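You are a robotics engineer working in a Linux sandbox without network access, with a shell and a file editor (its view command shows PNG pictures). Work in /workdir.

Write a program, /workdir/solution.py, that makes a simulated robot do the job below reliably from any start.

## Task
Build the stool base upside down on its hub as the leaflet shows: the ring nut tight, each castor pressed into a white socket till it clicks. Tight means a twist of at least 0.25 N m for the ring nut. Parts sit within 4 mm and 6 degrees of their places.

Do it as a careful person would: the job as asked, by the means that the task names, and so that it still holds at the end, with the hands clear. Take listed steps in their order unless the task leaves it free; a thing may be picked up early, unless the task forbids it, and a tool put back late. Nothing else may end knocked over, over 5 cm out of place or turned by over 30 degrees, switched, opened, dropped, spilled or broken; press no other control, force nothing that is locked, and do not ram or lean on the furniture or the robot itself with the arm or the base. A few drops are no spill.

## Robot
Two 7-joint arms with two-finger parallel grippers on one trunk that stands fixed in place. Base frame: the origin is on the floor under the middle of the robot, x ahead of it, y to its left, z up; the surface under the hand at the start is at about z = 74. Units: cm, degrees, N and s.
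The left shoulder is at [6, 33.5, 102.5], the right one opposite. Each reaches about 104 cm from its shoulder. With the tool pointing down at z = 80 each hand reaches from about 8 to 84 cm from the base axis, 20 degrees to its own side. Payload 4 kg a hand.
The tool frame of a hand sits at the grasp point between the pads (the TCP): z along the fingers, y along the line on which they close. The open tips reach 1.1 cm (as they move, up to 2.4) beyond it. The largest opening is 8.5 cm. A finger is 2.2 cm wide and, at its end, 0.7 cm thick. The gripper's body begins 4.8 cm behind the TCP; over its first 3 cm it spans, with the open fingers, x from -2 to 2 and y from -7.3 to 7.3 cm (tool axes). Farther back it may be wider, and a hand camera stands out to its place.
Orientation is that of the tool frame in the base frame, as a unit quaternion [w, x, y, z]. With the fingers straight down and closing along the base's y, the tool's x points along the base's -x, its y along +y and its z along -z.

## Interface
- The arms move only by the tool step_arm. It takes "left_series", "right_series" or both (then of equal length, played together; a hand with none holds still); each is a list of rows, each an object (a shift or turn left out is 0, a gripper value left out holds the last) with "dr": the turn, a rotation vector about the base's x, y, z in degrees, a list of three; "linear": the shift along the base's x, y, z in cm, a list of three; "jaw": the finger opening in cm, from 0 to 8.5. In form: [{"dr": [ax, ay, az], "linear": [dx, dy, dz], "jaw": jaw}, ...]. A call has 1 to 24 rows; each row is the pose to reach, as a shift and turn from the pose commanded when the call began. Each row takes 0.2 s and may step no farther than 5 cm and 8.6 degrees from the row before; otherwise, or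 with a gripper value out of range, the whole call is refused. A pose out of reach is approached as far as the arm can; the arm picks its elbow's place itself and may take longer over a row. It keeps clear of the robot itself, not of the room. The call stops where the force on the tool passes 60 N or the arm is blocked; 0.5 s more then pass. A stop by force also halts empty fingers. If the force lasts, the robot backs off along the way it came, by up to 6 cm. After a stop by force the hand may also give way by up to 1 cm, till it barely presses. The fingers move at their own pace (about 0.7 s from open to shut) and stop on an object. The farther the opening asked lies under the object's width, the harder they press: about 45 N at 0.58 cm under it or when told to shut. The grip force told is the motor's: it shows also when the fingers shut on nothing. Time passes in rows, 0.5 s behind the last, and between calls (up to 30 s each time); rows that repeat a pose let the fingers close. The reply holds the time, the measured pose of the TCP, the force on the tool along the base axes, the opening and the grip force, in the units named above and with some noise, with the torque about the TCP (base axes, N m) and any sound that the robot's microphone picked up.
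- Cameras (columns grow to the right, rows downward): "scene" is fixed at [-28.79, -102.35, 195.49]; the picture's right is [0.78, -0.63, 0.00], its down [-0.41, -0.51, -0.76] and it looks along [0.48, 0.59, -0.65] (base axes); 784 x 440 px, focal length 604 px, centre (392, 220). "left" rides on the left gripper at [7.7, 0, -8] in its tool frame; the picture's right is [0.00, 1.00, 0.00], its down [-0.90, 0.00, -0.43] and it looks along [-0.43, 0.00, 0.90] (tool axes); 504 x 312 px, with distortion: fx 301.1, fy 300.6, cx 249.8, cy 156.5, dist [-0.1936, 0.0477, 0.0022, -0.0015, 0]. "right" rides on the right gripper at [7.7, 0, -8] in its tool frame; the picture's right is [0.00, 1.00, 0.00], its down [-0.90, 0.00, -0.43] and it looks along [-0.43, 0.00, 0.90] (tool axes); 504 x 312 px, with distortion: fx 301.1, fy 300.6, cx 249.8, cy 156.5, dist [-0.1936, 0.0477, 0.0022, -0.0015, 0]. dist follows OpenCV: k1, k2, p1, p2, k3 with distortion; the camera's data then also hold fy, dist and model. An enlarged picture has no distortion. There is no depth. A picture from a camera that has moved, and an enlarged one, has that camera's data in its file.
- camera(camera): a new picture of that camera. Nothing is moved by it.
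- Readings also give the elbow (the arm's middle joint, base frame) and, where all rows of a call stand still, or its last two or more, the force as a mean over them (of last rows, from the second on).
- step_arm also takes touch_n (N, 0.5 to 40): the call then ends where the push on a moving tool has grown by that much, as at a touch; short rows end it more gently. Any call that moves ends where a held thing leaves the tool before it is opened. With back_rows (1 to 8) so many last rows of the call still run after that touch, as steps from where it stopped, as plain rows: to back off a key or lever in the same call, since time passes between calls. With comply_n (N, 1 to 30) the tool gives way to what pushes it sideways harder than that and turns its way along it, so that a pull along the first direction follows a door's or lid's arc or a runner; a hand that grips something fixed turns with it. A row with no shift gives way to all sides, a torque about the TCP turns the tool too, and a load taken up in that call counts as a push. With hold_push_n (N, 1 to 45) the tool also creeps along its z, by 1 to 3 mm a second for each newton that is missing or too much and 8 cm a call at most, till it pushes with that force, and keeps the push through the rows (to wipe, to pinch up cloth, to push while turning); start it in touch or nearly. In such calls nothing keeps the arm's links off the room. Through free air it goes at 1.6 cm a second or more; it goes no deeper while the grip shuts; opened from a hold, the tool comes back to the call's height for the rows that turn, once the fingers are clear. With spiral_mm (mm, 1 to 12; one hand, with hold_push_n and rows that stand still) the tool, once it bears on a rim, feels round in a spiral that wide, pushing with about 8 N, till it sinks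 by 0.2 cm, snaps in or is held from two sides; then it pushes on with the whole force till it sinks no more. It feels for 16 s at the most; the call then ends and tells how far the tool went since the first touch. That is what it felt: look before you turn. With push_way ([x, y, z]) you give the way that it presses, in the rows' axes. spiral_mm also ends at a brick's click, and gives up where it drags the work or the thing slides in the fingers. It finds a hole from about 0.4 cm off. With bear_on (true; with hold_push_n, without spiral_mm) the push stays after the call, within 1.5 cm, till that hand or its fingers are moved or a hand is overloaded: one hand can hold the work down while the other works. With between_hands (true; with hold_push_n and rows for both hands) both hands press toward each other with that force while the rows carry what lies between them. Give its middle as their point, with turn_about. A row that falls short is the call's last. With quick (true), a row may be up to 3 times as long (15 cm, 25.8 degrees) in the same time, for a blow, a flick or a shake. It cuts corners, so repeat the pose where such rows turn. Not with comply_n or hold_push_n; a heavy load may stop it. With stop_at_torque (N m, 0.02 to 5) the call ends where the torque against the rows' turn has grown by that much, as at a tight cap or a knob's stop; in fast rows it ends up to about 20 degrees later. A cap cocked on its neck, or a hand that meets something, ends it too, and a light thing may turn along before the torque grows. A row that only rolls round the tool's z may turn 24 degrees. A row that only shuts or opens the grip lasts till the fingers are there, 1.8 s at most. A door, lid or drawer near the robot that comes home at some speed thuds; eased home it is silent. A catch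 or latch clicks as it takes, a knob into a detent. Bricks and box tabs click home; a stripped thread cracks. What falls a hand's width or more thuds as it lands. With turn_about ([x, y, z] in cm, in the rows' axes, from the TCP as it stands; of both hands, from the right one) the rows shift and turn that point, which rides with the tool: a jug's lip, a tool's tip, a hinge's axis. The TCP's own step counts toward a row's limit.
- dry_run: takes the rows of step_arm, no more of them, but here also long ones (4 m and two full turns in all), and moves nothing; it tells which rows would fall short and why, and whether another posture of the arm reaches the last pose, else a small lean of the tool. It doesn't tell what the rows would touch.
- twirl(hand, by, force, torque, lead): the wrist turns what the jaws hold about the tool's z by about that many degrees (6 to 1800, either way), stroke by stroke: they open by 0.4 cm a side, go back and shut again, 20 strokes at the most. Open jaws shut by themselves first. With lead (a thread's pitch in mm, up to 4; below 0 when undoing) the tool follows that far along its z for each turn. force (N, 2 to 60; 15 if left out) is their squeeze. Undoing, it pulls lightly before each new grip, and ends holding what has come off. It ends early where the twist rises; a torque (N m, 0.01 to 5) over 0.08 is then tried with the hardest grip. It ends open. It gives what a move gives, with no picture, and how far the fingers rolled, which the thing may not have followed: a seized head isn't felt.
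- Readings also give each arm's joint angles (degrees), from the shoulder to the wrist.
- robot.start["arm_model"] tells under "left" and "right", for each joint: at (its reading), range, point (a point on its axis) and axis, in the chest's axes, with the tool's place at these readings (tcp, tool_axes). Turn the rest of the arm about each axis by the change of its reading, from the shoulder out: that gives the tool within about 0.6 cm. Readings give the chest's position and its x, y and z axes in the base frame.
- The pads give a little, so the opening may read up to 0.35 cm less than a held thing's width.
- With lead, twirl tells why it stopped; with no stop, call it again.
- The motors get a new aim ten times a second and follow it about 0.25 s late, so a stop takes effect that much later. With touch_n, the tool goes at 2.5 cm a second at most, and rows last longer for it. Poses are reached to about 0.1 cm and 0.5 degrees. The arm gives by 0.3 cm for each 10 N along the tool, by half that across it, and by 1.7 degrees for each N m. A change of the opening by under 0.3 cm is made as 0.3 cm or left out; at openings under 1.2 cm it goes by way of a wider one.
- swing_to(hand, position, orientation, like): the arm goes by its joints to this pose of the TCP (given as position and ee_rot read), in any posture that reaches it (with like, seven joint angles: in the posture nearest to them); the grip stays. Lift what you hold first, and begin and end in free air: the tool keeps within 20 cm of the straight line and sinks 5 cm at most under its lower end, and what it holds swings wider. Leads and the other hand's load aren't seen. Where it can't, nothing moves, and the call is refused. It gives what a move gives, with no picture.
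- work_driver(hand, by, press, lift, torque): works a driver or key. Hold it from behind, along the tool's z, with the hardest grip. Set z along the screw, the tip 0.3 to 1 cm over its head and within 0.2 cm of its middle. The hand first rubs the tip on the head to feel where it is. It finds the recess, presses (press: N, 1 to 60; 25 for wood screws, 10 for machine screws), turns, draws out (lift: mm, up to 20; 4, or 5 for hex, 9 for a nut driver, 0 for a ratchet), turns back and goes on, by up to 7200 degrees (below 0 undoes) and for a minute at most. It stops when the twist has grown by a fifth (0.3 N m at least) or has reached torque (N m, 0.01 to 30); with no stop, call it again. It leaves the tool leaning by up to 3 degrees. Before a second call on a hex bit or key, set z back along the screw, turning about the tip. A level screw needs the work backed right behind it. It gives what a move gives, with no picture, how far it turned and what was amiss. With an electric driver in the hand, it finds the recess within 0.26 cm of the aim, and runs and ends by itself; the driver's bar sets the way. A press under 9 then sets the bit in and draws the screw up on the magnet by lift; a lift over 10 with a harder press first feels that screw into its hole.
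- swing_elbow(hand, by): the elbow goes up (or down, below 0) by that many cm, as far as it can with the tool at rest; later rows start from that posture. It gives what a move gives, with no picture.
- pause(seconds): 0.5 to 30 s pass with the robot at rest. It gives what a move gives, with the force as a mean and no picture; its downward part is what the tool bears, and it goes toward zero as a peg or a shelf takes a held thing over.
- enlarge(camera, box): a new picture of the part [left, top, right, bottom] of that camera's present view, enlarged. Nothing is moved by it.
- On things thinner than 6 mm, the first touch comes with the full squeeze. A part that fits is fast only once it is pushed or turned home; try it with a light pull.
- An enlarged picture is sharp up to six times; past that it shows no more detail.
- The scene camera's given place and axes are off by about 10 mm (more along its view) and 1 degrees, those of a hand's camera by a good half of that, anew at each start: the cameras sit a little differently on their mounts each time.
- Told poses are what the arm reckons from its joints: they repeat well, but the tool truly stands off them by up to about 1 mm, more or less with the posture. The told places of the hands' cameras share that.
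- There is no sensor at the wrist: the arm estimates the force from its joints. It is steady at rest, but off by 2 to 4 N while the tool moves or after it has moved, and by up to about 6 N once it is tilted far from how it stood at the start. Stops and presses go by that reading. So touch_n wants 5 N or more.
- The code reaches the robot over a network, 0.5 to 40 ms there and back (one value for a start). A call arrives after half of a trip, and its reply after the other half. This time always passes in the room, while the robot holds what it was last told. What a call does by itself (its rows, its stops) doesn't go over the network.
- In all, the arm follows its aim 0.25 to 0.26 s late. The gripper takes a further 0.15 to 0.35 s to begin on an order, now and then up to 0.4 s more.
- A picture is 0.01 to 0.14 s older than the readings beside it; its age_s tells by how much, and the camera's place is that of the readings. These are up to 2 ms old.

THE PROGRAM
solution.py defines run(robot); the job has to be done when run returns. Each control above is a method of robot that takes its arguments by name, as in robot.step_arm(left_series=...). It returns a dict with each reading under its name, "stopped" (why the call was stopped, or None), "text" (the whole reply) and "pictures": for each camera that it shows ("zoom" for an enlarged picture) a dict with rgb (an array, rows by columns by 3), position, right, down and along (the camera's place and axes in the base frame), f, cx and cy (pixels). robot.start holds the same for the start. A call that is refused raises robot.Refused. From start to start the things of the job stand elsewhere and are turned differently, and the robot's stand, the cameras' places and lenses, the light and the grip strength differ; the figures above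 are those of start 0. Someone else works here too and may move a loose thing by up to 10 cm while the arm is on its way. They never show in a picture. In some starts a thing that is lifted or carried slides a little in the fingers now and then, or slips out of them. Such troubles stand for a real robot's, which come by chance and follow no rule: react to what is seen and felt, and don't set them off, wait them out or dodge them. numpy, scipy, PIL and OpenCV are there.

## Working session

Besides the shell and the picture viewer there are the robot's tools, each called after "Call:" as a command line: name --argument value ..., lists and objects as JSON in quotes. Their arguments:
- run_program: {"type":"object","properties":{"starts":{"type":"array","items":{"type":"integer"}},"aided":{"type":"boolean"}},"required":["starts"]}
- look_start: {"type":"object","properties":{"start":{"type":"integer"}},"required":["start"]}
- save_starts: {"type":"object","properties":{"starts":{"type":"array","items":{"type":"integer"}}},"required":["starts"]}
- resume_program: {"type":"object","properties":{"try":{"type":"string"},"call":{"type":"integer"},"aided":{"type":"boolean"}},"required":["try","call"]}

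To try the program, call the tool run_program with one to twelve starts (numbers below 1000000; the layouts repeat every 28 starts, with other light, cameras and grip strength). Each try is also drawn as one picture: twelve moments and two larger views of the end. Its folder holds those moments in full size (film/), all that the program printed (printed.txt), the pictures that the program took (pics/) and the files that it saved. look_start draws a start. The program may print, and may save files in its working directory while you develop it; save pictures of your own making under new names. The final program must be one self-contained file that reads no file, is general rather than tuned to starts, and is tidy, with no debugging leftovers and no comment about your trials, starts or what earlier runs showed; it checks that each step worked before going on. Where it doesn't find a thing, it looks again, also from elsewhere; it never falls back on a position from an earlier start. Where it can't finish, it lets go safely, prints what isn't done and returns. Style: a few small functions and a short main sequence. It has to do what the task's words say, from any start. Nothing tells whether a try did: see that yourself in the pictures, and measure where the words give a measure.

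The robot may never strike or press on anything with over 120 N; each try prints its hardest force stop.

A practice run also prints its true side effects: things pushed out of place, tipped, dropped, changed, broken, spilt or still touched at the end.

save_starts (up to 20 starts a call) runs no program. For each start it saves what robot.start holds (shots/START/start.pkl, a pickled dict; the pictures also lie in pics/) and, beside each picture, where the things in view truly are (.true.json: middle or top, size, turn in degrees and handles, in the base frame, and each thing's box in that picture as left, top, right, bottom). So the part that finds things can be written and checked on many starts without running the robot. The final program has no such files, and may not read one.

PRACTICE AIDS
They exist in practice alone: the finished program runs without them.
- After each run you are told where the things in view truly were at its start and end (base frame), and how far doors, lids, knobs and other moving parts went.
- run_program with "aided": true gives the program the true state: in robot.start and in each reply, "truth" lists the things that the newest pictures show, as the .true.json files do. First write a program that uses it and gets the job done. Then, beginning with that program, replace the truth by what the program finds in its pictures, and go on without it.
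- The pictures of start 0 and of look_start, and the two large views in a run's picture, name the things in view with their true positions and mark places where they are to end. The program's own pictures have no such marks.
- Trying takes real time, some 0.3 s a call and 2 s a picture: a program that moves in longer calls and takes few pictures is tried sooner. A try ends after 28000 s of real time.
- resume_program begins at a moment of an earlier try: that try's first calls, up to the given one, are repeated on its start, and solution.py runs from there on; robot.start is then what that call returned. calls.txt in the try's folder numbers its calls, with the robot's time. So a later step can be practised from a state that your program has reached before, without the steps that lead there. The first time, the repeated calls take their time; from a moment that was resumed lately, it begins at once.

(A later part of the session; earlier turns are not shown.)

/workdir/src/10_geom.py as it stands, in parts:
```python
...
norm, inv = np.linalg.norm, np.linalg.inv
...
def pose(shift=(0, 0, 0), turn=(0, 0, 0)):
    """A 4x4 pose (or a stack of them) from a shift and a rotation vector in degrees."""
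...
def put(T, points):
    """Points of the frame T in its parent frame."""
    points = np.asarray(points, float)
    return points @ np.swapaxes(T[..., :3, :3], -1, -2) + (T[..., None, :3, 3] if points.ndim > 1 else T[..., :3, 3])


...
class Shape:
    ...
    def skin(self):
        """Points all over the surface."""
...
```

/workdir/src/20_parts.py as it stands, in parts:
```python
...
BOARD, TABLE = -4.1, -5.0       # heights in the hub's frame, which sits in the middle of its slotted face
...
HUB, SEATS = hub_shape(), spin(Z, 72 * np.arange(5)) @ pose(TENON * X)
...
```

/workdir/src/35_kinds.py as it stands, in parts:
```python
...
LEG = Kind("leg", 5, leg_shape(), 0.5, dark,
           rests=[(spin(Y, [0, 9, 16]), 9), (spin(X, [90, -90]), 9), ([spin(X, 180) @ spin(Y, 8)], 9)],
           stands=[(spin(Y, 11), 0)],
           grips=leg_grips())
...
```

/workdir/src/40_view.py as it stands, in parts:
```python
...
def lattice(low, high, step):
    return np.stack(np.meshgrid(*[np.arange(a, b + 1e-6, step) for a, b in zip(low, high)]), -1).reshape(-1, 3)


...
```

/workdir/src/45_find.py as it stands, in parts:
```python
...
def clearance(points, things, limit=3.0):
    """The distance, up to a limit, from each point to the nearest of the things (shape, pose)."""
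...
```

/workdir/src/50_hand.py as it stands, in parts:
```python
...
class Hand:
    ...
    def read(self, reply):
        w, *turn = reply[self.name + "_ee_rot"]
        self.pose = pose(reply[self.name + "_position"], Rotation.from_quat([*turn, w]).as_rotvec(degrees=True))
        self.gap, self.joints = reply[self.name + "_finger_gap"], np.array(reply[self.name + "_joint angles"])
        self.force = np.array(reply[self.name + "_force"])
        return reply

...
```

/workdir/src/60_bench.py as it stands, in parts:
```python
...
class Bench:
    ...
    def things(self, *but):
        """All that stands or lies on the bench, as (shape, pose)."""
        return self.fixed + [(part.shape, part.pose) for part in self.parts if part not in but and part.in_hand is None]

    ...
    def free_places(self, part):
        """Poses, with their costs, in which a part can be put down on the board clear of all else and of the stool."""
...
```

```bash
cd /workdir && cat src/50_hand.py src/60_bench.py
```

```text
# ---------------------------------------------------------------- hands

class Trouble(Exception):
    """A step didn't work out."""


TRAVEL_HEIGHT, HOVER = 99.0, 6.5


class Hand:
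    def __init__(self, robot, name):
        self.robot, self.name, self.side = robot, name, 1 if name == "left" else -1
        self.shoulder = SHOULDER * (1, self.side, 1)
        self.mount, self.held, self.post = pose(), None, None
        self.read(robot.start)

    def read(self, reply):
        w, *turn = reply[self.name + "_ee_rot"]
        self.pose = pose(reply[self.name + "_position"], Rotation.from_quat([*turn, w]).as_rotvec(degrees=True))
        self.gap, self.joints = reply[self.name + "_finger_gap"], np.array(reply[self.name + "_joint angles"])
        self.force = np.array(reply[self.name + "_force"])
        return reply

    def call(self, control, **arguments):
        try:
            return self.read(getattr(self.robot, control)(**arguments))
        except self.robot.Refused as why:
            raise Trouble(f"{control} was refused: {why}") from None

    def step(self, rows, **options):
        return self.call("step_arm", **{self.name + "_series": rows}, **options)

    def jaw(self, opening):
        if abs(opening - self.gap) > 0.15:
            self.step([{"jaw": float(min(opening, 8.5))}])

    def move(self, T, pace=3.5, **options):
        """Go straight to a pose, at so many cm a row; tells why the move was stopped, if it was."""
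        for _ in range(6):
            shift, turn = T[:3, 3] - self.pose[:3, 3], turn_between(self.pose, T)
            count = int(max(norm(shift) / pace, norm(turn) / 7)) + 1
            rows = [{"linear": (shift * k / count).tolist(), "dr": (turn * k / count).tolist()} for k in range(1, min(count, 24) + 1)]
            stopped = self.step(rows, **options)["stopped"]
            if stopped or count <= 24:
                return stopped

    def reach(self, T, within=0.5, **options):
        """Go straight to a pose and make sure of being there."""
        for tries in range(4):
            off = norm(T[:3, 3] - self.pose[:3, 3]) + norm(turn_between(self.pose, T)) / 10
            if off < max(within, (0, 0.16, 0.25, 0.5)[tries]):
                return
            if stopped := self.move(T, **options):
                raise Trouble(f"the {self.name} hand was stopped: {stopped}")
        raise Trouble(f"the {self.name} hand fell short")

    def above(self, T):
        """Poses over the given ones at the height for swings, drawn in as far as the arm needs."""
        T = raised(T, np.maximum(TRAVEL_HEIGHT - T[..., 2, 3], 0))
        wrist = put(T, -HAND * Z) - self.shoulder
        spare = np.sqrt(np.maximum((UPPER + FORE - 3) ** 2 - wrist[..., 2:] ** 2, 0)) - norm(wrist[..., :2], axis=-1, keepdims=True)
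        return pose(unit(wrist * (1, 1, 0)) * np.clip(spare, -15, 0)) @ T

    def posture(self, T, sink=0.0):
        """For poses that the tool comes down to, and sinks under: the joint angles above them, and the slack on the way."""
        (q, slack), *lower = (postures(self.side, P) for P in (self.above(T), T, raised(T, -sink)))
        for lower_q, lower_slack in lower:
            slack = np.where(abs(lower_q - q).max(-1) < 70, np.minimum(slack, lower_slack), -99)
        chosen = np.arange(len(T)), (np.minimum(slack, 15) - np.tile([0, 2, 2, 5, 5], 2)).argmax(1)
        return q[chosen], slack[chosen]

    def effort(self, T):
        """How awkward it is to work at these poses; infinite where it can't be done."""
        lean, slack = angle(T[..., :3, 2], -Z), np.zeros(T.shape[:-2])
        near = (lean < 62) & (norm(put(T, -HAND * Z) - self.shoulder, axis=-1) < UPPER + FORE - 1)
        if near.any():
            slack[near] = self.posture(raised(T[near], HOVER), HOVER)[1]
        return np.where(slack > 5, np.maximum(20 - slack, 0) / 6 + (lean / 45) ** 3, np.inf)

    def points(self):
        """Points all over the hand and what it holds, in the tool's frame."""
        load = [put(self.held.in_hand, self.held.shape.skin)] if self.held else []
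        return np.vstack([hand_points(self.gap), *load])

    def swing(self, T, joints):
        x, y, z, w = Rotation.from_matrix(T[:3, :3]).as_quat()
        reply = self.call("swing_to", hand=self.name, position=T[:3, 3].tolist(), orientation=[w, x, y, z], like=joints.tolist())
        if reply["stopped"]:
            raise Trouble(f"the {self.name} arm's swing was stopped: {reply['stopped']}")

    def travel(self, T, things, sink=0.0):
        """Rise, swing over, by way of a place near the trunk if the things are in the way, and come down to a pose."""
        self.reach(self.above(self.pose), 1.5)
        joints, start = self.posture(T[None], sink)[0][0], self.robot.start
        chest = frame(start["chest position"], start["chest axes"])
        path = chest @ forward(start["arm_model"][self.name], np.linspace(self.joints, joints, 16))
        if clearance(put(path, self.points()), things).min() < 2.5:
            for turn in (self.pose, T):
                home = pose(np.array([48, 30 * self.side, 110]) - turn[:3, 3]) @ turn
                self.swing(home, self.posture(home[None])[0][0])
        self.swing(self.above(T), joints)
        self.reach(T)

    def viewpoint(self, point, distance, heading, slant, things):
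        """A pose from which the camera sees a point, as nearly as may be toward a heading and at a slant from the vertical."""
        aside, steeper = (a.ravel() for a in np.meshgrid(np.arange(-180, 180, 10), np.arange(-20, 21, 5)))
        T = tool_pose((0, 0, 0), heading + aside, slant + steeper - LENS_TILT)
        T = pose(point - put(T @ LENS, distance * Z)) @ T
        cost = 0.3 * abs(aside) + abs(steeper) + np.where(self.posture(T)[1] > 6, 0, np.inf)
        for i in np.argsort(cost)[:np.isfinite(cost).sum()]:
            if clearance(put(T[i], self.points()), things).min() > 2.5:
                return T[i]
        raise Trouble(f"the {self.name} camera can't get a view")

    def look(self, point=None, radius=0.0):
        """The camera's whole view, or the ball round a point, as sharp as it can be had."""
        lens = self.robot.start["pictures"][self.name]
        size = np.array(lens["rgb"].shape[1::-1], float)
        centre = half = size / 2
        self.call("pause", seconds=0.5)
        if point is not None:
            seen = put(inv(self.pose @ LENS @ self.mount), point)
            ray = np.clip(seen[:2] / max(seen[2], 1), -1, 1)
            pixel = ray * lens["f"] * (1 + np.polyval([lens["dist"][1], lens["dist"][0], 0], ray @ ray)) + (lens["cx"], lens["cy"])
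            half = half * np.clip(radius * lens["f"] / norm(seen) / half[1], 1 / 6, 1)
            centre = np.clip(pixel, half, size - half)
        spans = [(-1, 0.05), (-0.05, 1)] if half[0] > size[0] / 8 else [(-1, 1)]
        boxes = [np.round(centre + half * np.transpose([across, down])).ravel().tolist() for down in spans for across in spans]
        return View(self, [self.robot.enlarge(camera=self.name, box=box)["pictures"]["zoom"] for box in boxes])


# ---------------------------------------------------------------- the bench and what lies on it

Thing = namedtuple("Thing", "shape pose")


class Part:
    def __init__(self, kind, T):
        self.kind, self.shape, self.pose = kind, kind.shape, T
        self.in_hand, self.fitted = None, False

    @property
    def middle(self):
        return put(self.pose, self.shape.middle)


Plan = namedtuple("Plan", "cost hand part grip goal")


class Bench:
    def __init__(self, robot):
        self.hands = [Hand(robot, "left"), Hand(robot, "right")]
        self.parts, self.fixed, self.bounds, self.hub = [], [], [], None

    def other(self, hand):
        return self.hands[hand is self.hands[0]]

    def loose(self, *kinds):
        return [part for part in self.parts if part.kind in (kinds or KINDS) and not part.fitted and part.in_hand is None]

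    def fitted(self, kind):
        return [part for part in self.parts if part.kind is kind and part.fitted]

    def things(self, *but):
        """All that stands or lies on the bench, as (shape, pose)."""
        return self.fixed + [(part.shape, part.pose) for part in self.parts if part not in but and part.in_hand is None]

    def obstacles(self, hand, *but):
        post = self.other(hand).post
        return self.things(*but) + self.bounds + ([] if post is None else [(ELBOW_ROOM, post)])

    def go(self, hand, T, sink=0.0):
        """Send the other hand to its post, and this one to a pose."""
        other = self.other(hand)
        if norm(other.pose - other.post) > 1:
            other.travel(other.post, self.things() + self.bounds)
            other.jaw(8.5)
        hand.travel(T, self.obstacles(hand), sink)

    def view(self, hand, point, distance, heading, slant):
        self.go(hand, hand.viewpoint(point, distance, heading, slant, self.obstacles(hand)))
        if hand.gap < 8 and not hand.held:
            hand.jaw(8.5)
        return hand.look()

    # ------------------------------------------------------------ looking

    def find_hub(self):
        for hand in self.hands:
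            hand.post = tool_pose((38, 48 * hand.side, 112), 0, 10)
        for hand, x, y in ((0, 64, 3), (1, 64, -8), (0, 62, 20), (1, 62, -22)):
            view = self.view(self.hands[hand], np.array([x, y, SURFACE]), 44, 180, 5)
            T, support = hub_near(view, (45, -35, SURFACE - TABLE - 0.9), (90, 35, SURFACE - TABLE + 1), np.arange(-36, 36, 8))
            if support > 0.55:
                return self.set_hub(pose(T[:3, 3], turn_between(pose(), T) * Z))
        raise Trouble("the hub wasn't found")

    def set_hub(self, hub):
        self.hub = hub
        self.fixed = [(shape, hub @ T) for shape, T in JIG] + [(HUB, hub)]
        self.bounds = [(shape, hub @ T) for shape, T in SURROUNDINGS]

    def survey(self):
        """Find the hub, calibrate the cameras on it, and find the parts."""
        self.find_hub()
        at, sightings, views = self.hub[:3, 3], [], []
        for hand in self.hands:
            for heading, slant in ((-200, 8), (-100, 22), (-25, 42)):
                view = self.view(hand, at, 28, heading * hand.side, slant)
                T, support = hub_near(view, at - 1.8, at + 1.9, turn_between(pose(), self.hub)[2:])
                sightings += [(view, T)] * (support > 0.55)
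            for x, y, heading, slant in ((-5, 32, -25, 30), (-2, 36, 70, 30), (-1, 42, 180, 5), (-1, 17, 180, 5)):
                views.append(self.view(hand, at + (x, y * hand.side, -3), 42, heading * hand.side, slant))
        self.set_hub(calibrate(self.hub, sightings))
        for hand in self.hands:
            hand.post = hand.viewpoint(at + 2 * Z, 57, -72 * hand.side, 56, self.bounds)
        for kind in KINDS:
            self.spot(kind, views, at + (-25, -62, 0), at + (24, 55, 0))

    def spot(self, kind, views, low, high):
        """Add the missing parts of a kind that the views show in a region."""
        def missing():
            return kind.count - sum(part.kind is kind for part in self.parts)
        things = self.things()
        for T, support in islice(search(kind, views, low, high, things, self.hub), 2 * missing() + 6 if missing() else 0):
            if support > 0.48:
                self.parts.append(Part(kind, T))
                things.append((kind.shape, T))
            if not missing():
                return

    def look_for(self, kind, near):
        """Look afresh, round a place first and then farther and farther from it, till a further part of a kind is found."""
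        spots = put(self.hub, lattice((-12, -48, BOARD), (12, 48, BOARD), 24))
        count = len(self.loose(kind))
        for spot in [near * (1, 1, 0) + spots[0] * Z, *spots[np.argsort(norm(spots - near, axis=1))]]:
            hand = self.hands[int(spot[1] < self.hub[1, 3] / 2)]
            views = [self.view(hand, spot, 38, heading * hand.side, slant) for heading, slant in ((-30, 30), (60, 30), (180, 5))]
            for part in self.loose():
                if norm(part.middle - spot) < 15 and not self.inspect(part, views):
                    self.parts.remove(part)
            for each in KINDS:
                self.spot(each, views, spot - 19, spot + 19)
            if len(self.loose(kind)) > count:
                return
        raise Trouble(f"no {kind.name} was found")

    def inspect(self, part, views):
        """Bring a loose part's pose up to date; tells whether the views show it there."""
        things = self.things(part)
        fits = [fit(part.shape, part.pose, views, things, 0.4, (0.3, 0.3, 0.15, 4, 4, 4))]
        if part.kind is CASTOR:
            fits += [fit(part.shape, T, views, things, 0.12, (0.2, 0.2, 0.1, 2, 2, 2))
                     for T in stem_guesses(fits[0][0], views, things, self.hub)]
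        T, support = best(fits)
        if support > 0.42:
            part.pose = T
        return support > 0.42

    # ------------------------------------------------------------ planning

    def crowding(self, hand, part, T, grip):
        """The cost of the lack of room round a grip on a part at this pose, and on the way down to it."""
        T = T @ grip.pose
        way = np.array([T, raised(T, HOVER), (raised(T, HOVER) + hand.above(T)) / 2, hand.above(T)])
        points = np.vstack([put(T, hand_points(grip.width)), *put(way, hand_points(grip.width + PLAY))])
        room = clearance(points, self.obstacles(hand, part), 1.5).min()
        return 0.6 / room - 0.4 if room > 0.08 else np.inf

    def picks(self, part, start, exact=True):
        """The ways (cost, hand, grip) to take hold of a part that lies at a pose."""
        grips = [grip for grip in part.kind.grips if grip.exact >= exact]
        poses, found = start @ np.array([grip.pose for grip in grips]), []
        for hand in self.hands:
            costs = hand.effort(poses) + 8 * poses[:, 2, 1] ** 2 + [grip.cost for grip in grips]
            tried = ((costs[i] + self.crowding(hand, part, start, grips[i]), hand, grips[i]) for i in np.argsort(costs)[:250] if costs[i] < 20)
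            found += islice((pick for pick in tried if pick[0] < np.inf), 70)
        return found

    def plans(self, part, picks, goals, goal_costs=0):
        """Yields for each goal that a part can be brought to the easiest way to do so, the easiest goal first."""
        queue, met = [], set()
        for hand in self.hands:
            if own := [k for k, pick in enumerate(picks) if pick[1] is hand]:
                costs = hand.effort(goals @ np.array([picks[k][2].pose for k in own])[:, None]) + goal_costs
                queue += [(picks[own[k]][0] + costs[k, g], own[k], g, False) for k, g in zip(*np.nonzero(costs < np.inf))]
        queue = sorted(queue)[:1500]
        while queue:
            cost, k, g, checked = heappop(queue)
            _, hand, grip = picks[k]
            if g not in met and not checked:
                heappush(queue, (cost + self.crowding(hand, part, goals[g], grip), k, g, True))
            elif g not in met and cost < np.inf:
                met.add(g)
                yield Plan(cost, hand, part, grip, goals[g])

    def plan(self, part, start, goals):
        return next(self.plans(part, self.picks(part, start), goals), None)

    def in_the_way(self, points, margin, *but):
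        return [part for part in self.loose() if part not in but and clearance(points, [(part.shape, part.pose)]).min() < margin]

    def free_places(self, part):
        """Poses, with their costs, in which a part can be put down on the board clear of all else and of the stool."""
        taken = self.things(part)[1:] + self.bounds + [(LEG.shape, seat) for seat in self.hub @ SEATS]
        spots, chosen = put(self.hub, lattice((-15, -39, BOARD), (12, 40, BOARD), 3)), []
        far = norm(spots - put(self.hub, (-14, 0, 0)), axis=1) + 6 * (9 - clearance(spots, taken, 9))
        for spot in spots[np.argsort(far)]:
            if len(chosen) < 5 and all(norm(spot - other) > 10 for other, _ in chosen):
                points = put(pose(spot) @ part.kind.stands, part.shape.skin[::3])
                inside = (abs(put(inv(self.hub), points)[..., :2] - (1.3, 0)) < (20, 44)).all((1, 2))
                if (free := inside & (clearance(points, taken).min(1) > 2)).any():
                    chosen.append((spot, free))
        return (np.vstack([pose(spot) @ part.kind.stands[free] for spot, free in chosen]),
                np.hstack([part.kind.stand_costs[free] for _, free in chosen]))

    # ------------------------------------------------------------ handling

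    def grab(self, plan):
        """Pick a part up as planned, unless a close look shows that it lies otherwise."""
        _, hand, part, grip, _ = plan
        expected = part.pose
        self.go(hand, raised(part.pose @ grip.pose, HOVER), HOVER)
        hand.jaw(8.5)
        if not self.inspect(part, [hand.look(part.middle, part.shape.radius + 1)]):
            self.parts.remove(part)
            self.look_for(part.kind, part.middle)
            return False
        T = part.pose @ grip.pose
        if norm(turn_between(expected, part.pose)) > 12 or self.crowding(hand, part, part.pose, grip) == np.inf:
            return False
        hand.jaw(grip.width + PLAY)
        hand.reach(raised(T, 3.5), 0.15)
        hand.move(T, 0.5, touch_n=12)
        if norm((hand.pose - T)[:3, 3]) > 0.4:
            raise Trouble(f"the fingers met something over the {part.kind.name}")
        hand.jaw(0)
        if abs(hand.gap - grip.width) > (0.35 if grip.exact else 0.7):
            hand.jaw(grip.width + PLAY)
            raise Trouble(f"the {part.kind.name} wasn't caught")
        hand.held, part.in_hand = part, inv(grip.pose)
        hand.reach(raised(T, HOVER), pace=1)
        return True

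    def let_go(self, hand):
        part, hand.held = hand.held, None
        part.pose, part.in_hand = hand.pose @ part.in_hand, None
        hand.jaw(hand.gap + PLAY)

    def put_down(self, hand, goal):
        T = goal @ inv(hand.held.in_hand)
        self.go(hand, raised(T, 3), 3)
        hand.move(raised(T, -0.1), 0.3, touch_n=8)
        self.let_go(hand)
        hand.reach(raised(hand.pose, HOVER))

    def set_aside(self, part, goals=None):
        """Move a part to a free place, if it may be to one from which it is easily brought to one of the goals."""
        def total(plan):
            onward = goals is not None and self.plan(part, plan.goal, goals)
            return plan.cost + (onward.cost if onward else 30)
        plans = self.plans(part, self.picks(part, part.pose, False), *self.free_places(part))
        plan = min(islice(plans, 1 if goals is None else 24), key=total, default=None)
        if plan and self.grab(plan):
            self.put_down(plan.hand, plan.goal)
        return plan

    def fetch(self, kind, goals):
        """Take up a part of a kind in a grip that suits one of the goals, moving things as needed."""
        for _ in range(8):
            if not self.loose(kind):
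                self.look_for(kind, self.hub[:3, 3])
            parts, plans = self.loose(kind), []
            covers = {part: self.in_the_way(put(raised(part.pose, np.arange(1, 5)), part.shape.skin), 0, part) for part in parts}
            for part in parts:
                free = [goal for goal in goals if not self.in_the_way(put(goal, kind.shape.skin), 1, part)]
                if free and not covers[part] and (plan := self.plan(part, part.pose, np.array(free))):
                    plans.append(plan)
            if plans and self.grab(plan := min(plans, key=lambda plan: plan.cost)):
                return plan
            blockers = self.in_the_way(put(goals, kind.shape.skin), 1) + sum(covers.values(), [])
            neighbours = sorted(self.loose(), key=lambda other: norm(other.middle - parts[0].middle))[:4]
            if not plans and not any(self.set_aside(part, goals if part in parts else None) for part in blockers + parts + neighbours):
                break
        raise Trouble(f"no {kind.name} could be picked up")

    def line_up(self, hand, goal, target, height):
        """Bring the held part to a height over its goal, going by how both cameras show it beside the target."""
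        part = hand.held
        things = [thing for thing in self.things() if thing[1] is not target.pose]
        self.go(hand, raised(goal @ inv(part.in_hand), height), height)
        for _ in range(4):
            T = hand.pose @ part.in_hand
            focus, radius = (T[:3, 3] + goal[:3, 3]) / 2, min(part.shape.radius, 4.5) + 2
            views = [hand.look(focus, radius), self.other(hand).look(focus, radius)]
            views[1].screens += [*views[0].screens, (WRIST, hand.pose)]
            for view in views:
                seen, support = fit(target.shape, target.pose, [view], things + [(part.shape, T)], 0.4, (0.25, 0.25, 0.1, 0.1, 0.1, 0.1))
                view.told = pose(put(target.pose, target.shape.middle) - put(seen, target.shape.middle)) @ view.told
            T, support = fit(part.shape, T, views, self.things(), 0.4, (0.3, 0.2, 0.3, 1, 5, 1), hand.pose)
            part.in_hand = inv(hand.pose) @ T
            if part.kind is not LEG:
                goal = goal @ spin(Z, turn_between(pose(), inv(goal) @ T)[2])
            off = norm((T - goal)[:2, 3]) + norm(turn_between(T, goal)) / 10
            hand.reach(raised(goal @ inv(part.in_hand), height), 0.05)
            if off < 0.25:
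                break
        return goal
```

```bash
cd /workdir && cat src/70_job.py dev/dbg.py build.sh
```

```text
# ---------------------------------------------------------------- the job

YAWS = spin(Z, np.arange(0, 360, 15))


def lower(hand, goal, touch=10):
    """Lower the held part toward its goal till it bears on something; tells how far over the goal it is then."""
    part = hand.held
    hand.move(raised(goal @ inv(part.in_hand), -0.25), 0.25, touch_n=touch)
    return (hand.pose @ part.in_hand - goal)[2, 3]


def leave(bench, hand, goal):
    part = hand.held
    bench.let_go(hand)
    hand.reach(raised(hand.pose, HOVER))
    part.pose, part.fitted = goal, True


def vacant(places, parts):
    return [place for place in places if all(norm((part.pose - place)[:3, 3]) > 2 for part in parts)]


def fit_leg(bench):
    _, hand, leg, _, seat = bench.fetch(LEG, np.array(vacant(bench.hub @ SEATS, bench.fitted(LEG))))
    bench.line_up(hand, seat, Thing(HUB, bench.hub), 4.3)
    left = lower(hand, seat)
    leave(bench, hand, seat)


def lay_plate(bench):
    _, hand, plate, _, goal = bench.fetch(PLATE, bench.hub @ YAWS)
    goal = bench.line_up(hand, goal, Thing(HUB, bench.hub), 4.0)
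    left = lower(hand, goal)
    leave(bench, hand, goal)


def screw_nut(bench):
    _, hand, nut, _, goal = bench.fetch(NUT, raised(bench.hub, 3.6) @ YAWS)
    goal = bench.line_up(hand, goal, Thing(HUB, bench.hub), 1.3)
    left = lower(hand, raised(goal, -0.5), 6)
    bench.let_go(hand)
    hand.reach(raised(hand.pose, HOVER))
    bench.inspect(nut, [hand.look(nut.middle, 5), bench.other(hand).look(nut.middle, 5)])
    grips = pose(bench.hub[:2, 3].tolist() + [nut.pose[2, 3]], turn_between(pose(), nut.pose) * 0) @ spin(Z, np.degrees(np.arctan2(*nut.pose[1::-1, 0]))) @ np.array([g.pose for g in NUT.grips if g.cost == 0])
    effort, hand, T = min(((e, hand, T) for hand in bench.hands for e, T in zip(hand.effort(grips), grips)), key=lambda option: option[0])
    bench.go(hand, raised(T, 4), 4)
    hand.jaw(7.2)
    hand.reach(T, 0.1, pace=0.5, touch_n=12)
    for _ in range(4):
        reply = hand.call("twirl", hand=hand.name, by=720, force=15, torque=0.5, lead=3)
        print(reply["text"].split("\n")[-3:], reply["stopped"])
        seen, _ = fit(NUT.shape, pose(nut.pose[:3, 3]), [bench.other(hand).look(nut.middle, 5)], bench.things(nut), 0.5, (0.05, 0.05, 1, 1, 1, 20))
        print(hand.pose[:3, 3], seen[:3, 3])
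    raise Trouble("stop")


def fit_socket(bench):
    legs = [leg for leg in bench.fitted(LEG) if vacant([leg.pose @ pose(BOSS)], bench.fitted(SOCKET))]
    leg = min(legs, key=lambda leg: -leg.middle[0])
    _, hand, socket, _, goal = bench.fetch(SOCKET, leg.pose @ pose(BOSS + 1.2 * Z) @ YAWS)
    goal = bench.line_up(hand, raised(goal, -1.2), leg, 2.9)
    left = lower(hand, goal)
    leave(bench, hand, goal)
    fit(socket.shape, goal, [hand.look(socket.middle, 3.5), bench.other(hand).look(socket.middle, 3.5)], bench.things(socket), 0.6)


def fit_castor(bench):
    sockets = [socket for socket in bench.fitted(SOCKET) if vacant([socket.pose], bench.fitted(CASTOR))]
    socket = min(sockets, key=lambda socket: -socket.middle[0])
    _, hand, castor, _, goal = bench.fetch(CASTOR, socket.pose @ pose(0.41 * Z) @ YAWS)
    goal = bench.line_up(hand, goal, socket, 2.7)
    left = lower(hand, goal)
    left = lower(hand, raised(goal, -1), 40)
    leave(bench, hand, goal)


def clear_seats(bench):
    while blockers := bench.in_the_way(put(bench.hub @ SEATS, LEG.shape.skin), 2, *bench.loose(LEG), *bench.fitted(LEG)):
        if not any(bench.set_aside(part) for part in blockers):
            return


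def run(robot):
    bench = Bench(robot)
    bench.survey()
    for kind, step in ((LEG, fit_leg), (PLATE, lay_plate), (NUT, screw_nut), (SOCKET, fit_socket), (CASTOR, fit_castor)):
        while len(bench.fitted(kind)) < kind.count:
            if kind is LEG:
                clear_seats(bench)
            step(bench)


# ======== development aids (not part of the final program)
import time as _time, sys as _sys, traceback as _tb, pickle as _pk
np.set_printoptions(precision=2, suppress=True, linewidth=200)
_D = dict(n=0, t=0.0, t0=_time.time(), pic=0)
def _say(*a): print('[%d %.0fs %.0f]' % (_D['n'], _D['t'], _time.time() - _D['t0']), *a, flush=True)
def _nm(shape): return next((k.name for k in KINDS if k.shape is shape), 'hub' if shape is HUB else 'other')
def _ps(T): return '%s r%s' % (T[:3, 3], turn_between(pose(), T).round(1))
_LOG = open('log.txt', 'w')
def _log(*a): print('[%d %.0fs %.0f]' % (_D['n'], _D['t'], _time.time() - _D['t0']), *a, file=_LOG, flush=True)
_call = Hand.call
def _dcall(self, control, **k):
    try: r = _call(self, control, **k)
    except Trouble as e: _log('REFUSED', e); _D['n'] += 1; raise
    _D['n'] += 1; _D['t'] = r.get('time_s', _D['t'])
    if control not in ('enlarge', 'pause'):
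        o = {a: b for a, b in k.items() if not a.endswith('series') and a not in ('position', 'orientation', 'like', 'hand')}
        rows = k.get(self.name + '_series', [])
        extra = [l for l in r['text'].split('\n') if l.strip() and not l.startswith(('left_', 'right_', 'chest', 'time_s')) and 'joints allow' not in l]
        _log(self.name[0], control[:5], len(rows), {a: np.round(b, 2).tolist() for a, b in rows[-1].items()} if rows else '', o or '', '->', self.pose[:3, 3], 'g', self.gap, 'F', self.force, r['stopped'] or '', ' '.join(extra)[:400])
    return r
Hand.call = _dcall
_vinit = View.__init__
def _dvinit(self, hand, tiles):
    _vinit(self, hand, tiles); _D['n'] += len(tiles); self.n = _D['n']
    _pk.dump(dict(hand=hand.name, pose=hand.pose, gap=hand.gap, mount=hand.mount, tiles=[{**t, 'rgb': cv2.imencode('.jpg', t['rgb'], [1, 96])[1]} for t in tiles]), open('view%04d.pkl' % self.n, 'wb'))
View.__init__ = _dvinit
_FITS = open('fits.pkl', 'wb')
_fit = fit
def fit(shape, T, views, others=(), *a, **k):
    R, s = _fit(shape, T, views, others, *a, **k)
    who = _sys._getframe(1).f_code.co_name
    if who not in ('polish', 'pads_seen', '<listcomp>', '<genexpr>'):
        _log('  fit', who, _nm(shape), [v.n for v in views], 'sup %.2f' % s, 'moved', put(R, shape.middle) - put(T, shape.middle), turn_between(T, R).round(1))
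        _pk.dump(dict(n=_D['n'], who=who, name=_nm(shape), T0=T, T=R, sup=s, views=[(v.n, v.camera) for v in views], args=(a, k),
                      others=[(_nm(o), P) for o, P in others or ()]), _FITS); _FITS.flush()
    return R, s
def _wrap(cls, name, after):
    f = getattr(cls, name) if cls else globals()[name]
    def g(*a, **k):
        t = _time.time(); r = f(*a, **k); after(r, _time.time() - t, *a, **k); return r
    setattr(cls, name, g) if cls else globals().__setitem__(name, g)
def _state(b): 
    _pk.dump(dict(hub=b.hub, mounts=[h.mount for h in b.hands], posts=[h.post for h in b.hands], held=[b.parts.index(h.held) if h.held else None for h in b.hands],
                  parts=[{**{a: v for a, v in vars(p).items() if a not in ('kind', 'shape')}, 'kind': p.kind.name} for p in b.parts]), open('state%04d.pkl' % _D['n'], 'wb'))
_wrap(Bench, 'survey', lambda r, t, b: (_say('survey', _ps(b.hub), [len(b.loose(k)) for k in KINDS]), _state(b)))
_wrap(Bench, 'spot', lambda r, t, b, kind, *a: _log('spot', kind.name, '%.0fs' % t, [(p.middle, int(angle(p.pose[:3, 2], Z))) for p in b.loose(kind)]))
_wrap(Bench, 'plan', lambda r, t, b, part, start, goals: _sys._getframe(2).f_code.co_name == 'fetch' and _log('plan', part.kind.name, part.middle, len(goals), '%.1fs' % t, r and ('%.1f' % r.cost, r.hand.name, r.goal[:3, 3], 'lean %.0f %.0f' % tuple(angle((P @ r.grip.pose)[:3, 2], -Z) for P in (part.pose, r.goal)))))
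_wrap(Bench, 'set_aside', lambda r, t, b, part, *a: _say('aside', part.kind.name, r and r.goal[:3, 3]))
_wrap(Bench, 'look_for', lambda r, t, b, kind, near: _say('look_for', kind.name, near))
_wrap(Bench, 'line_up', lambda r, t, b, hand, *a: (_log('lined up', hand.held.kind.name, _ps(r)), _state(b)))
_wrap(Bench, 'let_go', lambda r, t, b, hand: _state(b))
_wrap(None, 'lower', lambda r, t, hand, *a, **k: _say('lower', hand.held.kind.name, hand.name[0], '%.2f' % r, hand.force))
_fetch = Bench.fetch
def _dfetch(b, *a): _state(b); _log('FETCH', a[0].name); return _fetch(b, *a)
Bench.fetch = _dfetch
_BENCH = []
_binit = Bench.__init__
def _dbinit(b, robot):
    _BENCH.append(b)
    if robot.start.get('time_s', 0) > 0:
        folder, n = open('/workdir/dev/resume.txt').read().split()
        robot.start = {**_pk.load(open('/workdir/shots/%s/start.pkl' % folder.split('start')[1], 'rb')), **{k: v for k, v in robot.start.items() if k != 'pictures'}}
        _binit(b, robot); S = _pk.load(open('/workdir/runs/%s/state%04d.pkl' % (folder, int(n)), 'rb')); b.set_hub(S['hub']); _D['n'] = int(n)
        for d in S['parts']:
            p = Part(next(k for k in KINDS if k.name == d['kind']), d['pose']); vars(p).update({k: v for k, v in d.items() if k != 'kind'}); b.parts.append(p)
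        for h, m, post, held in zip(b.hands, S['mounts'], S['posts'], S['held']): h.mount, h.post, h.held = m, post, None if held is None else b.parts[held]
        b.survey = lambda: None
    else: _binit(b, robot)
Bench.__init__ = _dbinit
_run = run
def run(robot):
    try: _run(robot)
    except BaseException: print(' '.join('%s:%d' % (f.name, f.lineno) for f in _tb.extract_tb(_sys.exc_info()[2])), repr(_sys.exc_info()[1]))
    _say('end', [len(_BENCH[0].fitted(k)) for k in KINDS]); _state(_BENCH[0])
cd /workdir; cat src/*.py "$@" > solution.py; python3 -c "
import time;t=time.time();exec(open('solution.py').read().split('# ======== dev')[0]);print('ok %.1fs'%(time.time()-t))"
```

```bash
cd /workdir && python3 - <<'E'
import re
p='src/60_bench.py'; s=open(p).read()
old=s[s.index("    def free_places"):s.index("    # ------------------------------------------------------------ handling")]
new='''    def free_places(self, part):
        """Poses, with their costs, in which a part can be put down on the board clear of all else and of the stool."""
        taken = self.things(part)[1:] + self.bounds + [(LEG.shape, seat) for seat in self.hub @ SEATS]
        spots, chosen, poses, costs = put(self.hub, lattice((-15, -39, BOARD), (12, 40, BOARD), 3)), [], [], []
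        far = norm(spots - put(self.hub, (-14, 0, 0)), axis=1) + 6 * (9 - clearance(spots, taken, 9))
        for spot in spots[np.argsort(far)]:
            if len(chosen) < 5 and all(norm(spot - other) > 10 for other in chosen):
                points = put(pose(spot) @ part.kind.stands, part.shape.skin[::3])
                inside = (abs(put(inv(self.hub), points)[..., :2] - (1.3, 0)) < (20, 44)).all((1, 2))
                if (free := inside & (clearance(points, taken).min(1) > 1.5)).any():
                    chosen.append(spot)
                    poses.extend(pose(spot) @ part.kind.stands[free])
                    costs.extend(part.kind.stand_costs[free])
        return np.reshape(poses, (-1, 4, 4)), np.array(costs)

'''
s=s.replace(old,new); open(p,'w').write(s)
E
cat dev/resume.txt; ls runs/013_start2 | head -50; bash build.sh dev/dbg.py; tail -30 runs/013_start2/log.txt
```

```text
013_start2 309
calls.txt
film
film.png
fits.pkl
log.txt
pics
printed.txt
solution.py
state0106.pkl
state0134.pkl
state0136.pkl
state0164.pkl
state0166.pkl
state0204.pkl
state0206.pkl
state0244.pkl
state0246.pkl
state0268.pkl
state0306.pkl
state0308.pkl
state0309.pkl
view0008.pkl
view0015.pkl
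view0023.pkl
view0031.pkl
view0038.pkl
view0044.pkl
view0050.pkl
view0056.pkl
view0065.pkl
view0073.pkl
view0081.pkl
view0088.pkl
view0094.pkl
view0100.pkl
view0106.pkl
view0116.pkl
view0129.pkl
view0131.pkl
view0146.pkl
view0159.pkl
view0161.pkl
view0176.pkl
view0189.pkl
view0191.pkl
view0199.pkl
view0201.pkl
view0216.pkl
view0229.pkl
view0231.pkl
ok 3.3s
[269 426s 510] plan leg [57.37 19.06 76.73] 1 0.3s ('2.2', 'left', array([68.42, -0.73, 79.  ]), 'lean 4 15')
[270 428s 512] l step_ 5 {'linear': [0.0, 0.0, 14.45], 'dr': [0.0, 0.0, 0.0]}  -> [56.18 19.67 99.02] g 4.0 F [-1.7  1.5 -1. ] q [ 45.  20.  47. 105. -40.  44.  53.]  left joints allow a turn about the tool's z of: [210.0, -250.0]
[271 431s 515] l swing 0   -> [59.54 17.79 98.95] g 4.0 F [-0.1  0.3  0. ] q [16. 40. -0. 60.  1. 84. 14.]  
[272 433s 517] l step_ 5 {'linear': [0.0, 0.02, -14.21], 'dr': [0.14, 0.1, -0.08]}  -> [59.54 17.85 84.83] g 4.0 F [ 1.3  0.  -0.4] q [16. 47. -0. 73.  1. 64. 13.]  left joints allow a turn about the tool's z of: [190.0, -220.0]
[273 434s 518] l step_ 1 {'jaw': 8.5}  -> [59.59 17.84 84.85] g 8.51 F [ 0.3 -0.3 -0.7] q [16. 47. -0. 73.  1. 64. 13.]  left joints allow a turn about the tool's z of: [190.0, -220.0]
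[278 436s 521]   fit inspect leg [278] sup 0.92 moved [-0.06  0.04  0.09] [ 2.8 -1.3 -0.1]
[279 438s 523] l step_ 1 {'jaw': 4.2}  -> [59.58 17.84 84.85] g 4.24 F [ 0.5 -0.2 -0.7] q [16. 47. -0. 73.  1. 64. 13.]  left joints allow a turn about the tool's z of: [190.0, -220.0]
[280 439s 524] l step_ 1 {'linear': [-0.13, -0.06, -3.04], 'dr': [2.78, -1.36, -0.02]}  -> [59.47 17.75 81.77] g 4.24 F [ 1.1 -0.9 -0.4] q [18. 48.  1. 76.  3. 59. 10.]  left joints allow a turn about the tool's z of: [200.0, -220.0]
[281 440s 525] l step_ 7 {'linear': [-0.02, 0.03, -3.46], 'dr': [0.04, -0.04, 0.0]} {'touch_n': 12} -> [59.39 17.75 78.31] g 4.24 F [0.4 0.7 0.1] q [18. 51.  1. 77.  3. 55. 10.]  left joints allow a turn about the tool's z of: [200.0, -220.0]
[282 442s 528] l step_ 1 {'jaw': 0.0}  -> [59.39 17.75 78.32] g 2.88 F [0.9 0.  1.6] q [18. 51.  1. 77.  3. 55. 10.]  left joints allow a turn about the tool's z of: [200.0, -220.0]
[283 445s 532] l step_ 7 {'linear': [0.06, 0.03, 6.49], 'dr': [0.04, -0.04, 0.0]}  -> [59.42 17.79 84.77] g 2.88 F [ 0.1  1.2 -0.6] q [18. 46.  1. 74.  3. 63. 10.]  left joints allow a turn about the tool's z of: [200.0, -220.0]
[284 446s 534] l step_ 5 {'linear': [0.0, 0.0, 14.23], 'dr': [0.0, 0.0, 0.0]}  -> [59.41 17.87 99.01] g 2.88 F [ 0.9  0.3 -2.6] q [18. 39.  1. 61.  3. 84. 12.]  left joints allow a turn about the tool's z of: [180.0, -210.0]
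[285 455s 545] l swing 0   -> [66.66 -4.61 98.98] g 2.88 F [-0.6  1.  -1.6] q [  28.   54.    2.   33.  -12.   82. -135.]  
[286 456s 548] l step_ 5 {'linear': [3.67, -1.83, -15.15], 'dr': [0.07, -0.05, -0.07]}  -> [70.38 -6.4  83.88] g 2.88 F [-0.8  0.3 -1.7] q [  28.   66.    2.   34.  -13.   69. -132.]  left joints allow a turn about the tool's z of: [320.0, -50.0]
[293 458s 553]   fit line_up hub [291] sup 0.00 moved [0. 0. 0.] [0. 0. 0.]
[293 458s 553]   fit line_up hub [293] sup 0.83 moved [-0.1  -0.03  0.02] [ 0. -0.  0.]
[293 458s 553]   fit line_up leg [291, 293] sup 0.84 moved [-0.11  0.16  0.06] [0.3 0.2 0.2]
[294 459s 554] l step_ 1 {'linear': [0.07, -0.2, -0.12], 'dr': [-0.15, -0.17, -0.42]}  -> [70.41 -6.54 83.66] g 2.88 F [-0.6  0.  -1.6] q [  28.   67.    2.   33.  -13.   70. -132.]  left joints allow a turn about the tool's z of: [320.0, -50.0]
[295 460s 555] l step_ 1 {'linear': [-0.02, -0.05, 0.04], 'dr': [-0.17, -0.12, -0.01]}  -> [70.35 -6.63 83.79] g 2.88 F [-0.2  0.4 -1.4] q [  28.   66.    2.   34.  -13.   69. -132.]  left joints allow a turn about the tool's z of: [320.0, -50.0]
[296 461s 557] l step_ 1 {'linear': [0.04, 0.04, -0.09], 'dr': [-0.09, 0.41, 0.09]}  -> [70.36 -6.6  83.59] g 2.88 F [-1.2  0.3 -1.5] q [  27.   67.    2.   33.  -13.   70. -132.]  left joints allow a turn about the tool's z of: [320.0, -50.0]
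[303 463s 562]   fit line_up hub [301] sup 0.00 moved [0. 0. 0.] [0. 0. 0.]
[303 463s 562]   fit line_up hub [303] sup 0.82 moved [-0.07 -0.01  0.02] [ 0. -0. -0.]
[303 463s 562]   fit line_up leg [301, 303] sup 0.84 moved [ 0.   -0.02  0.04] [-0.  -0.1 -0. ]
[304 464s 563] l step_ 1 {'linear': [0.02, 0.03, 0.07], 'dr': [0.27, -0.2, 0.14]}  -> [70.4  -6.54 83.73] g 2.88 F [-0.7  0.9 -1.2] q [  28.   67.    2.   33.  -13.   70. -132.]  left joints allow a turn about the tool's z of: [320.0, -50.0]
[305 465s 564] l step_ 1 {'linear': [-0.02, -0.04, -0.03], 'dr': [-0.33, -0.06, 0.03]}  -> [70.4  -6.64 83.76] g 2.88 F [-1.3  0.4 -1.2] q [  28.   66.    2.   34.  -13.   68. -131.]  left joints allow a turn about the tool's z of: [320.0, -50.0]
[306 466s 566] l step_ 1 {'linear': [-0.02, 0.06, -0.06], 'dr': [0.27, 0.37, 0.06]}  -> [70.37 -6.52 83.57] g 2.88 F [-0.8  0.5 -1.5] q [  27.   67.    2.   33.  -13.   70. -132.]  left joints allow a turn about the tool's z of: [320.0, -50.0]
[306 466s 566] lined up leg [68.42 -0.73 79.  ] r[  0.    0.  -71.5]
[307 470s 574] l step_ 18 {'linear': [0.01, -0.06, -4.42], 'dr': [0.12, -0.22, 0.13]} {'touch_n': 10} -> [70.44 -6.64 79.39] g 2.88 F [-0.8  1.7  1.5] q [  28.   69.    2.   36.  -13.   65. -131.]  left joints allow a turn about the tool's z of: [320.0, -50.0]
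[308 471s 576] l step_ 1 {'jaw': 4.18}  -> [70.43 -6.59 79.2 ] g 4.16 F [0.  2.4 0.3] q [  28.   69.    2.   36.  -13.   64. -131.]  left joints allow a turn about the tool's z of: [320.0, -50.0]
[309 472s 577] l step_ 2 {'linear': [0.0, 0.0, 6.5], 'dr': [0.0, 0.0, 0.0]}  -> [70.38 -6.58 85.72] g 4.16 F [ 0.1  0.4 -1.5] q [  28.   66.    2.   31.  -13.   72. -133.]  left joints allow a turn about the tool's z of: [320.0, -40.0]
```

Call:
resume_program --try "013_start2" --call 309 --aided true

```text
start 2: the program ran to its end; ended at 539 s after 45 calls; force stops 0; side effects: none; picture: runs/014_start2/film.png
truly, at the start (base frame, cm): stool leg middle [50.6, 30.2, 76.8], turned 86.0 degrees; white socket middle [59.8, -34.9, 76.1], turned -95.0 degrees; stool leg middle [56.3, 34.8, 77.8], turned 90.0 degrees; white socket middle [63.7, -34.8, 76.1], turned -73.0 degrees; stool leg middle [62.4, 34.8, 77.8], turned 90.0 degrees; white socket middle [82.2, -34.6, 76.1], turned 33.0 degrees; stool leg middle [68.5, 34.8, 77.8], turned 90.0 degrees; white socket middle [47.9, -45.6, 75.2], turned -170.0 degrees; stool leg middle [83.0, 29.7, 76.8], turned 120.0 degrees; white socket middle [72.4, -48.9, 75.2], turned 168.0 degrees; clamp plate middle [50.3, -19.0, 75.4], turned -83.0 degrees; stool castor middle [61.1, -12.5, 76.9], turned -32.0 degrees; stool castor middle [53.1, -34.8, 77.8], turned 126.0 degrees; stool castor middle [58.1, -48.1, 76.0], turned -3.0 degrees; stool castor middle [65.6, -29.2, 76.9], turned 108.0 degrees; stool castor middle [77.7, -47.7, 76.0], turned 71.0 degrees
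truly, at the end (base frame, cm): stool leg middle [79.4, 2.0, 78.4], turned 0.0 degrees; white socket middle [59.8, -34.9, 76.1], turned -95.0 degrees; stool leg middle [71.0, 13.2, 78.4], turned 73.0 degrees; white socket middle [63.7, -34.8, 76.1], turned -73.0 degrees; stool leg middle [58.0, 8.9, 78.4], turned 145.0 degrees; white socket middle [82.2, -34.6, 76.1], turned 33.0 degrees; stool leg middle [58.0, -4.9, 78.4], turned -144.0 degrees; white socket middle [47.9, -45.6, 75.2], turned -170.0 degrees; stool leg middle [71.3, -9.2, 78.4], turned -72.0 degrees; white socket middle [72.4, -48.9, 75.2], turned 168.0 degrees; clamp plate middle [67.6, 2.1, 79.4], turned 160.0 degrees; stool castor middle [61.1, -12.5, 76.9], turned -32.0 degrees; stool castor middle [53.1, -34.8, 77.8], turned 126.0 degrees; stool castor middle [58.1, -48.1, 76.0], turned -3.0 degrees; stool castor middle [65.6, -29.2, 76.9], turned 108.0 degrees; stool castor middle [77.7, -47.7, 76.0], turned 71.0 degrees
[336 520s 519] lower plate r -0.05 [-0.3 -0.9  2.8]
run:1370 run:1296 screw_nut:1244 _dfetch:1352 fetch:1174 grab:1135 Trouble("the ring nut wasn't caught")
[354 539s 542] end [1, 0, 5, 0, 0]
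```

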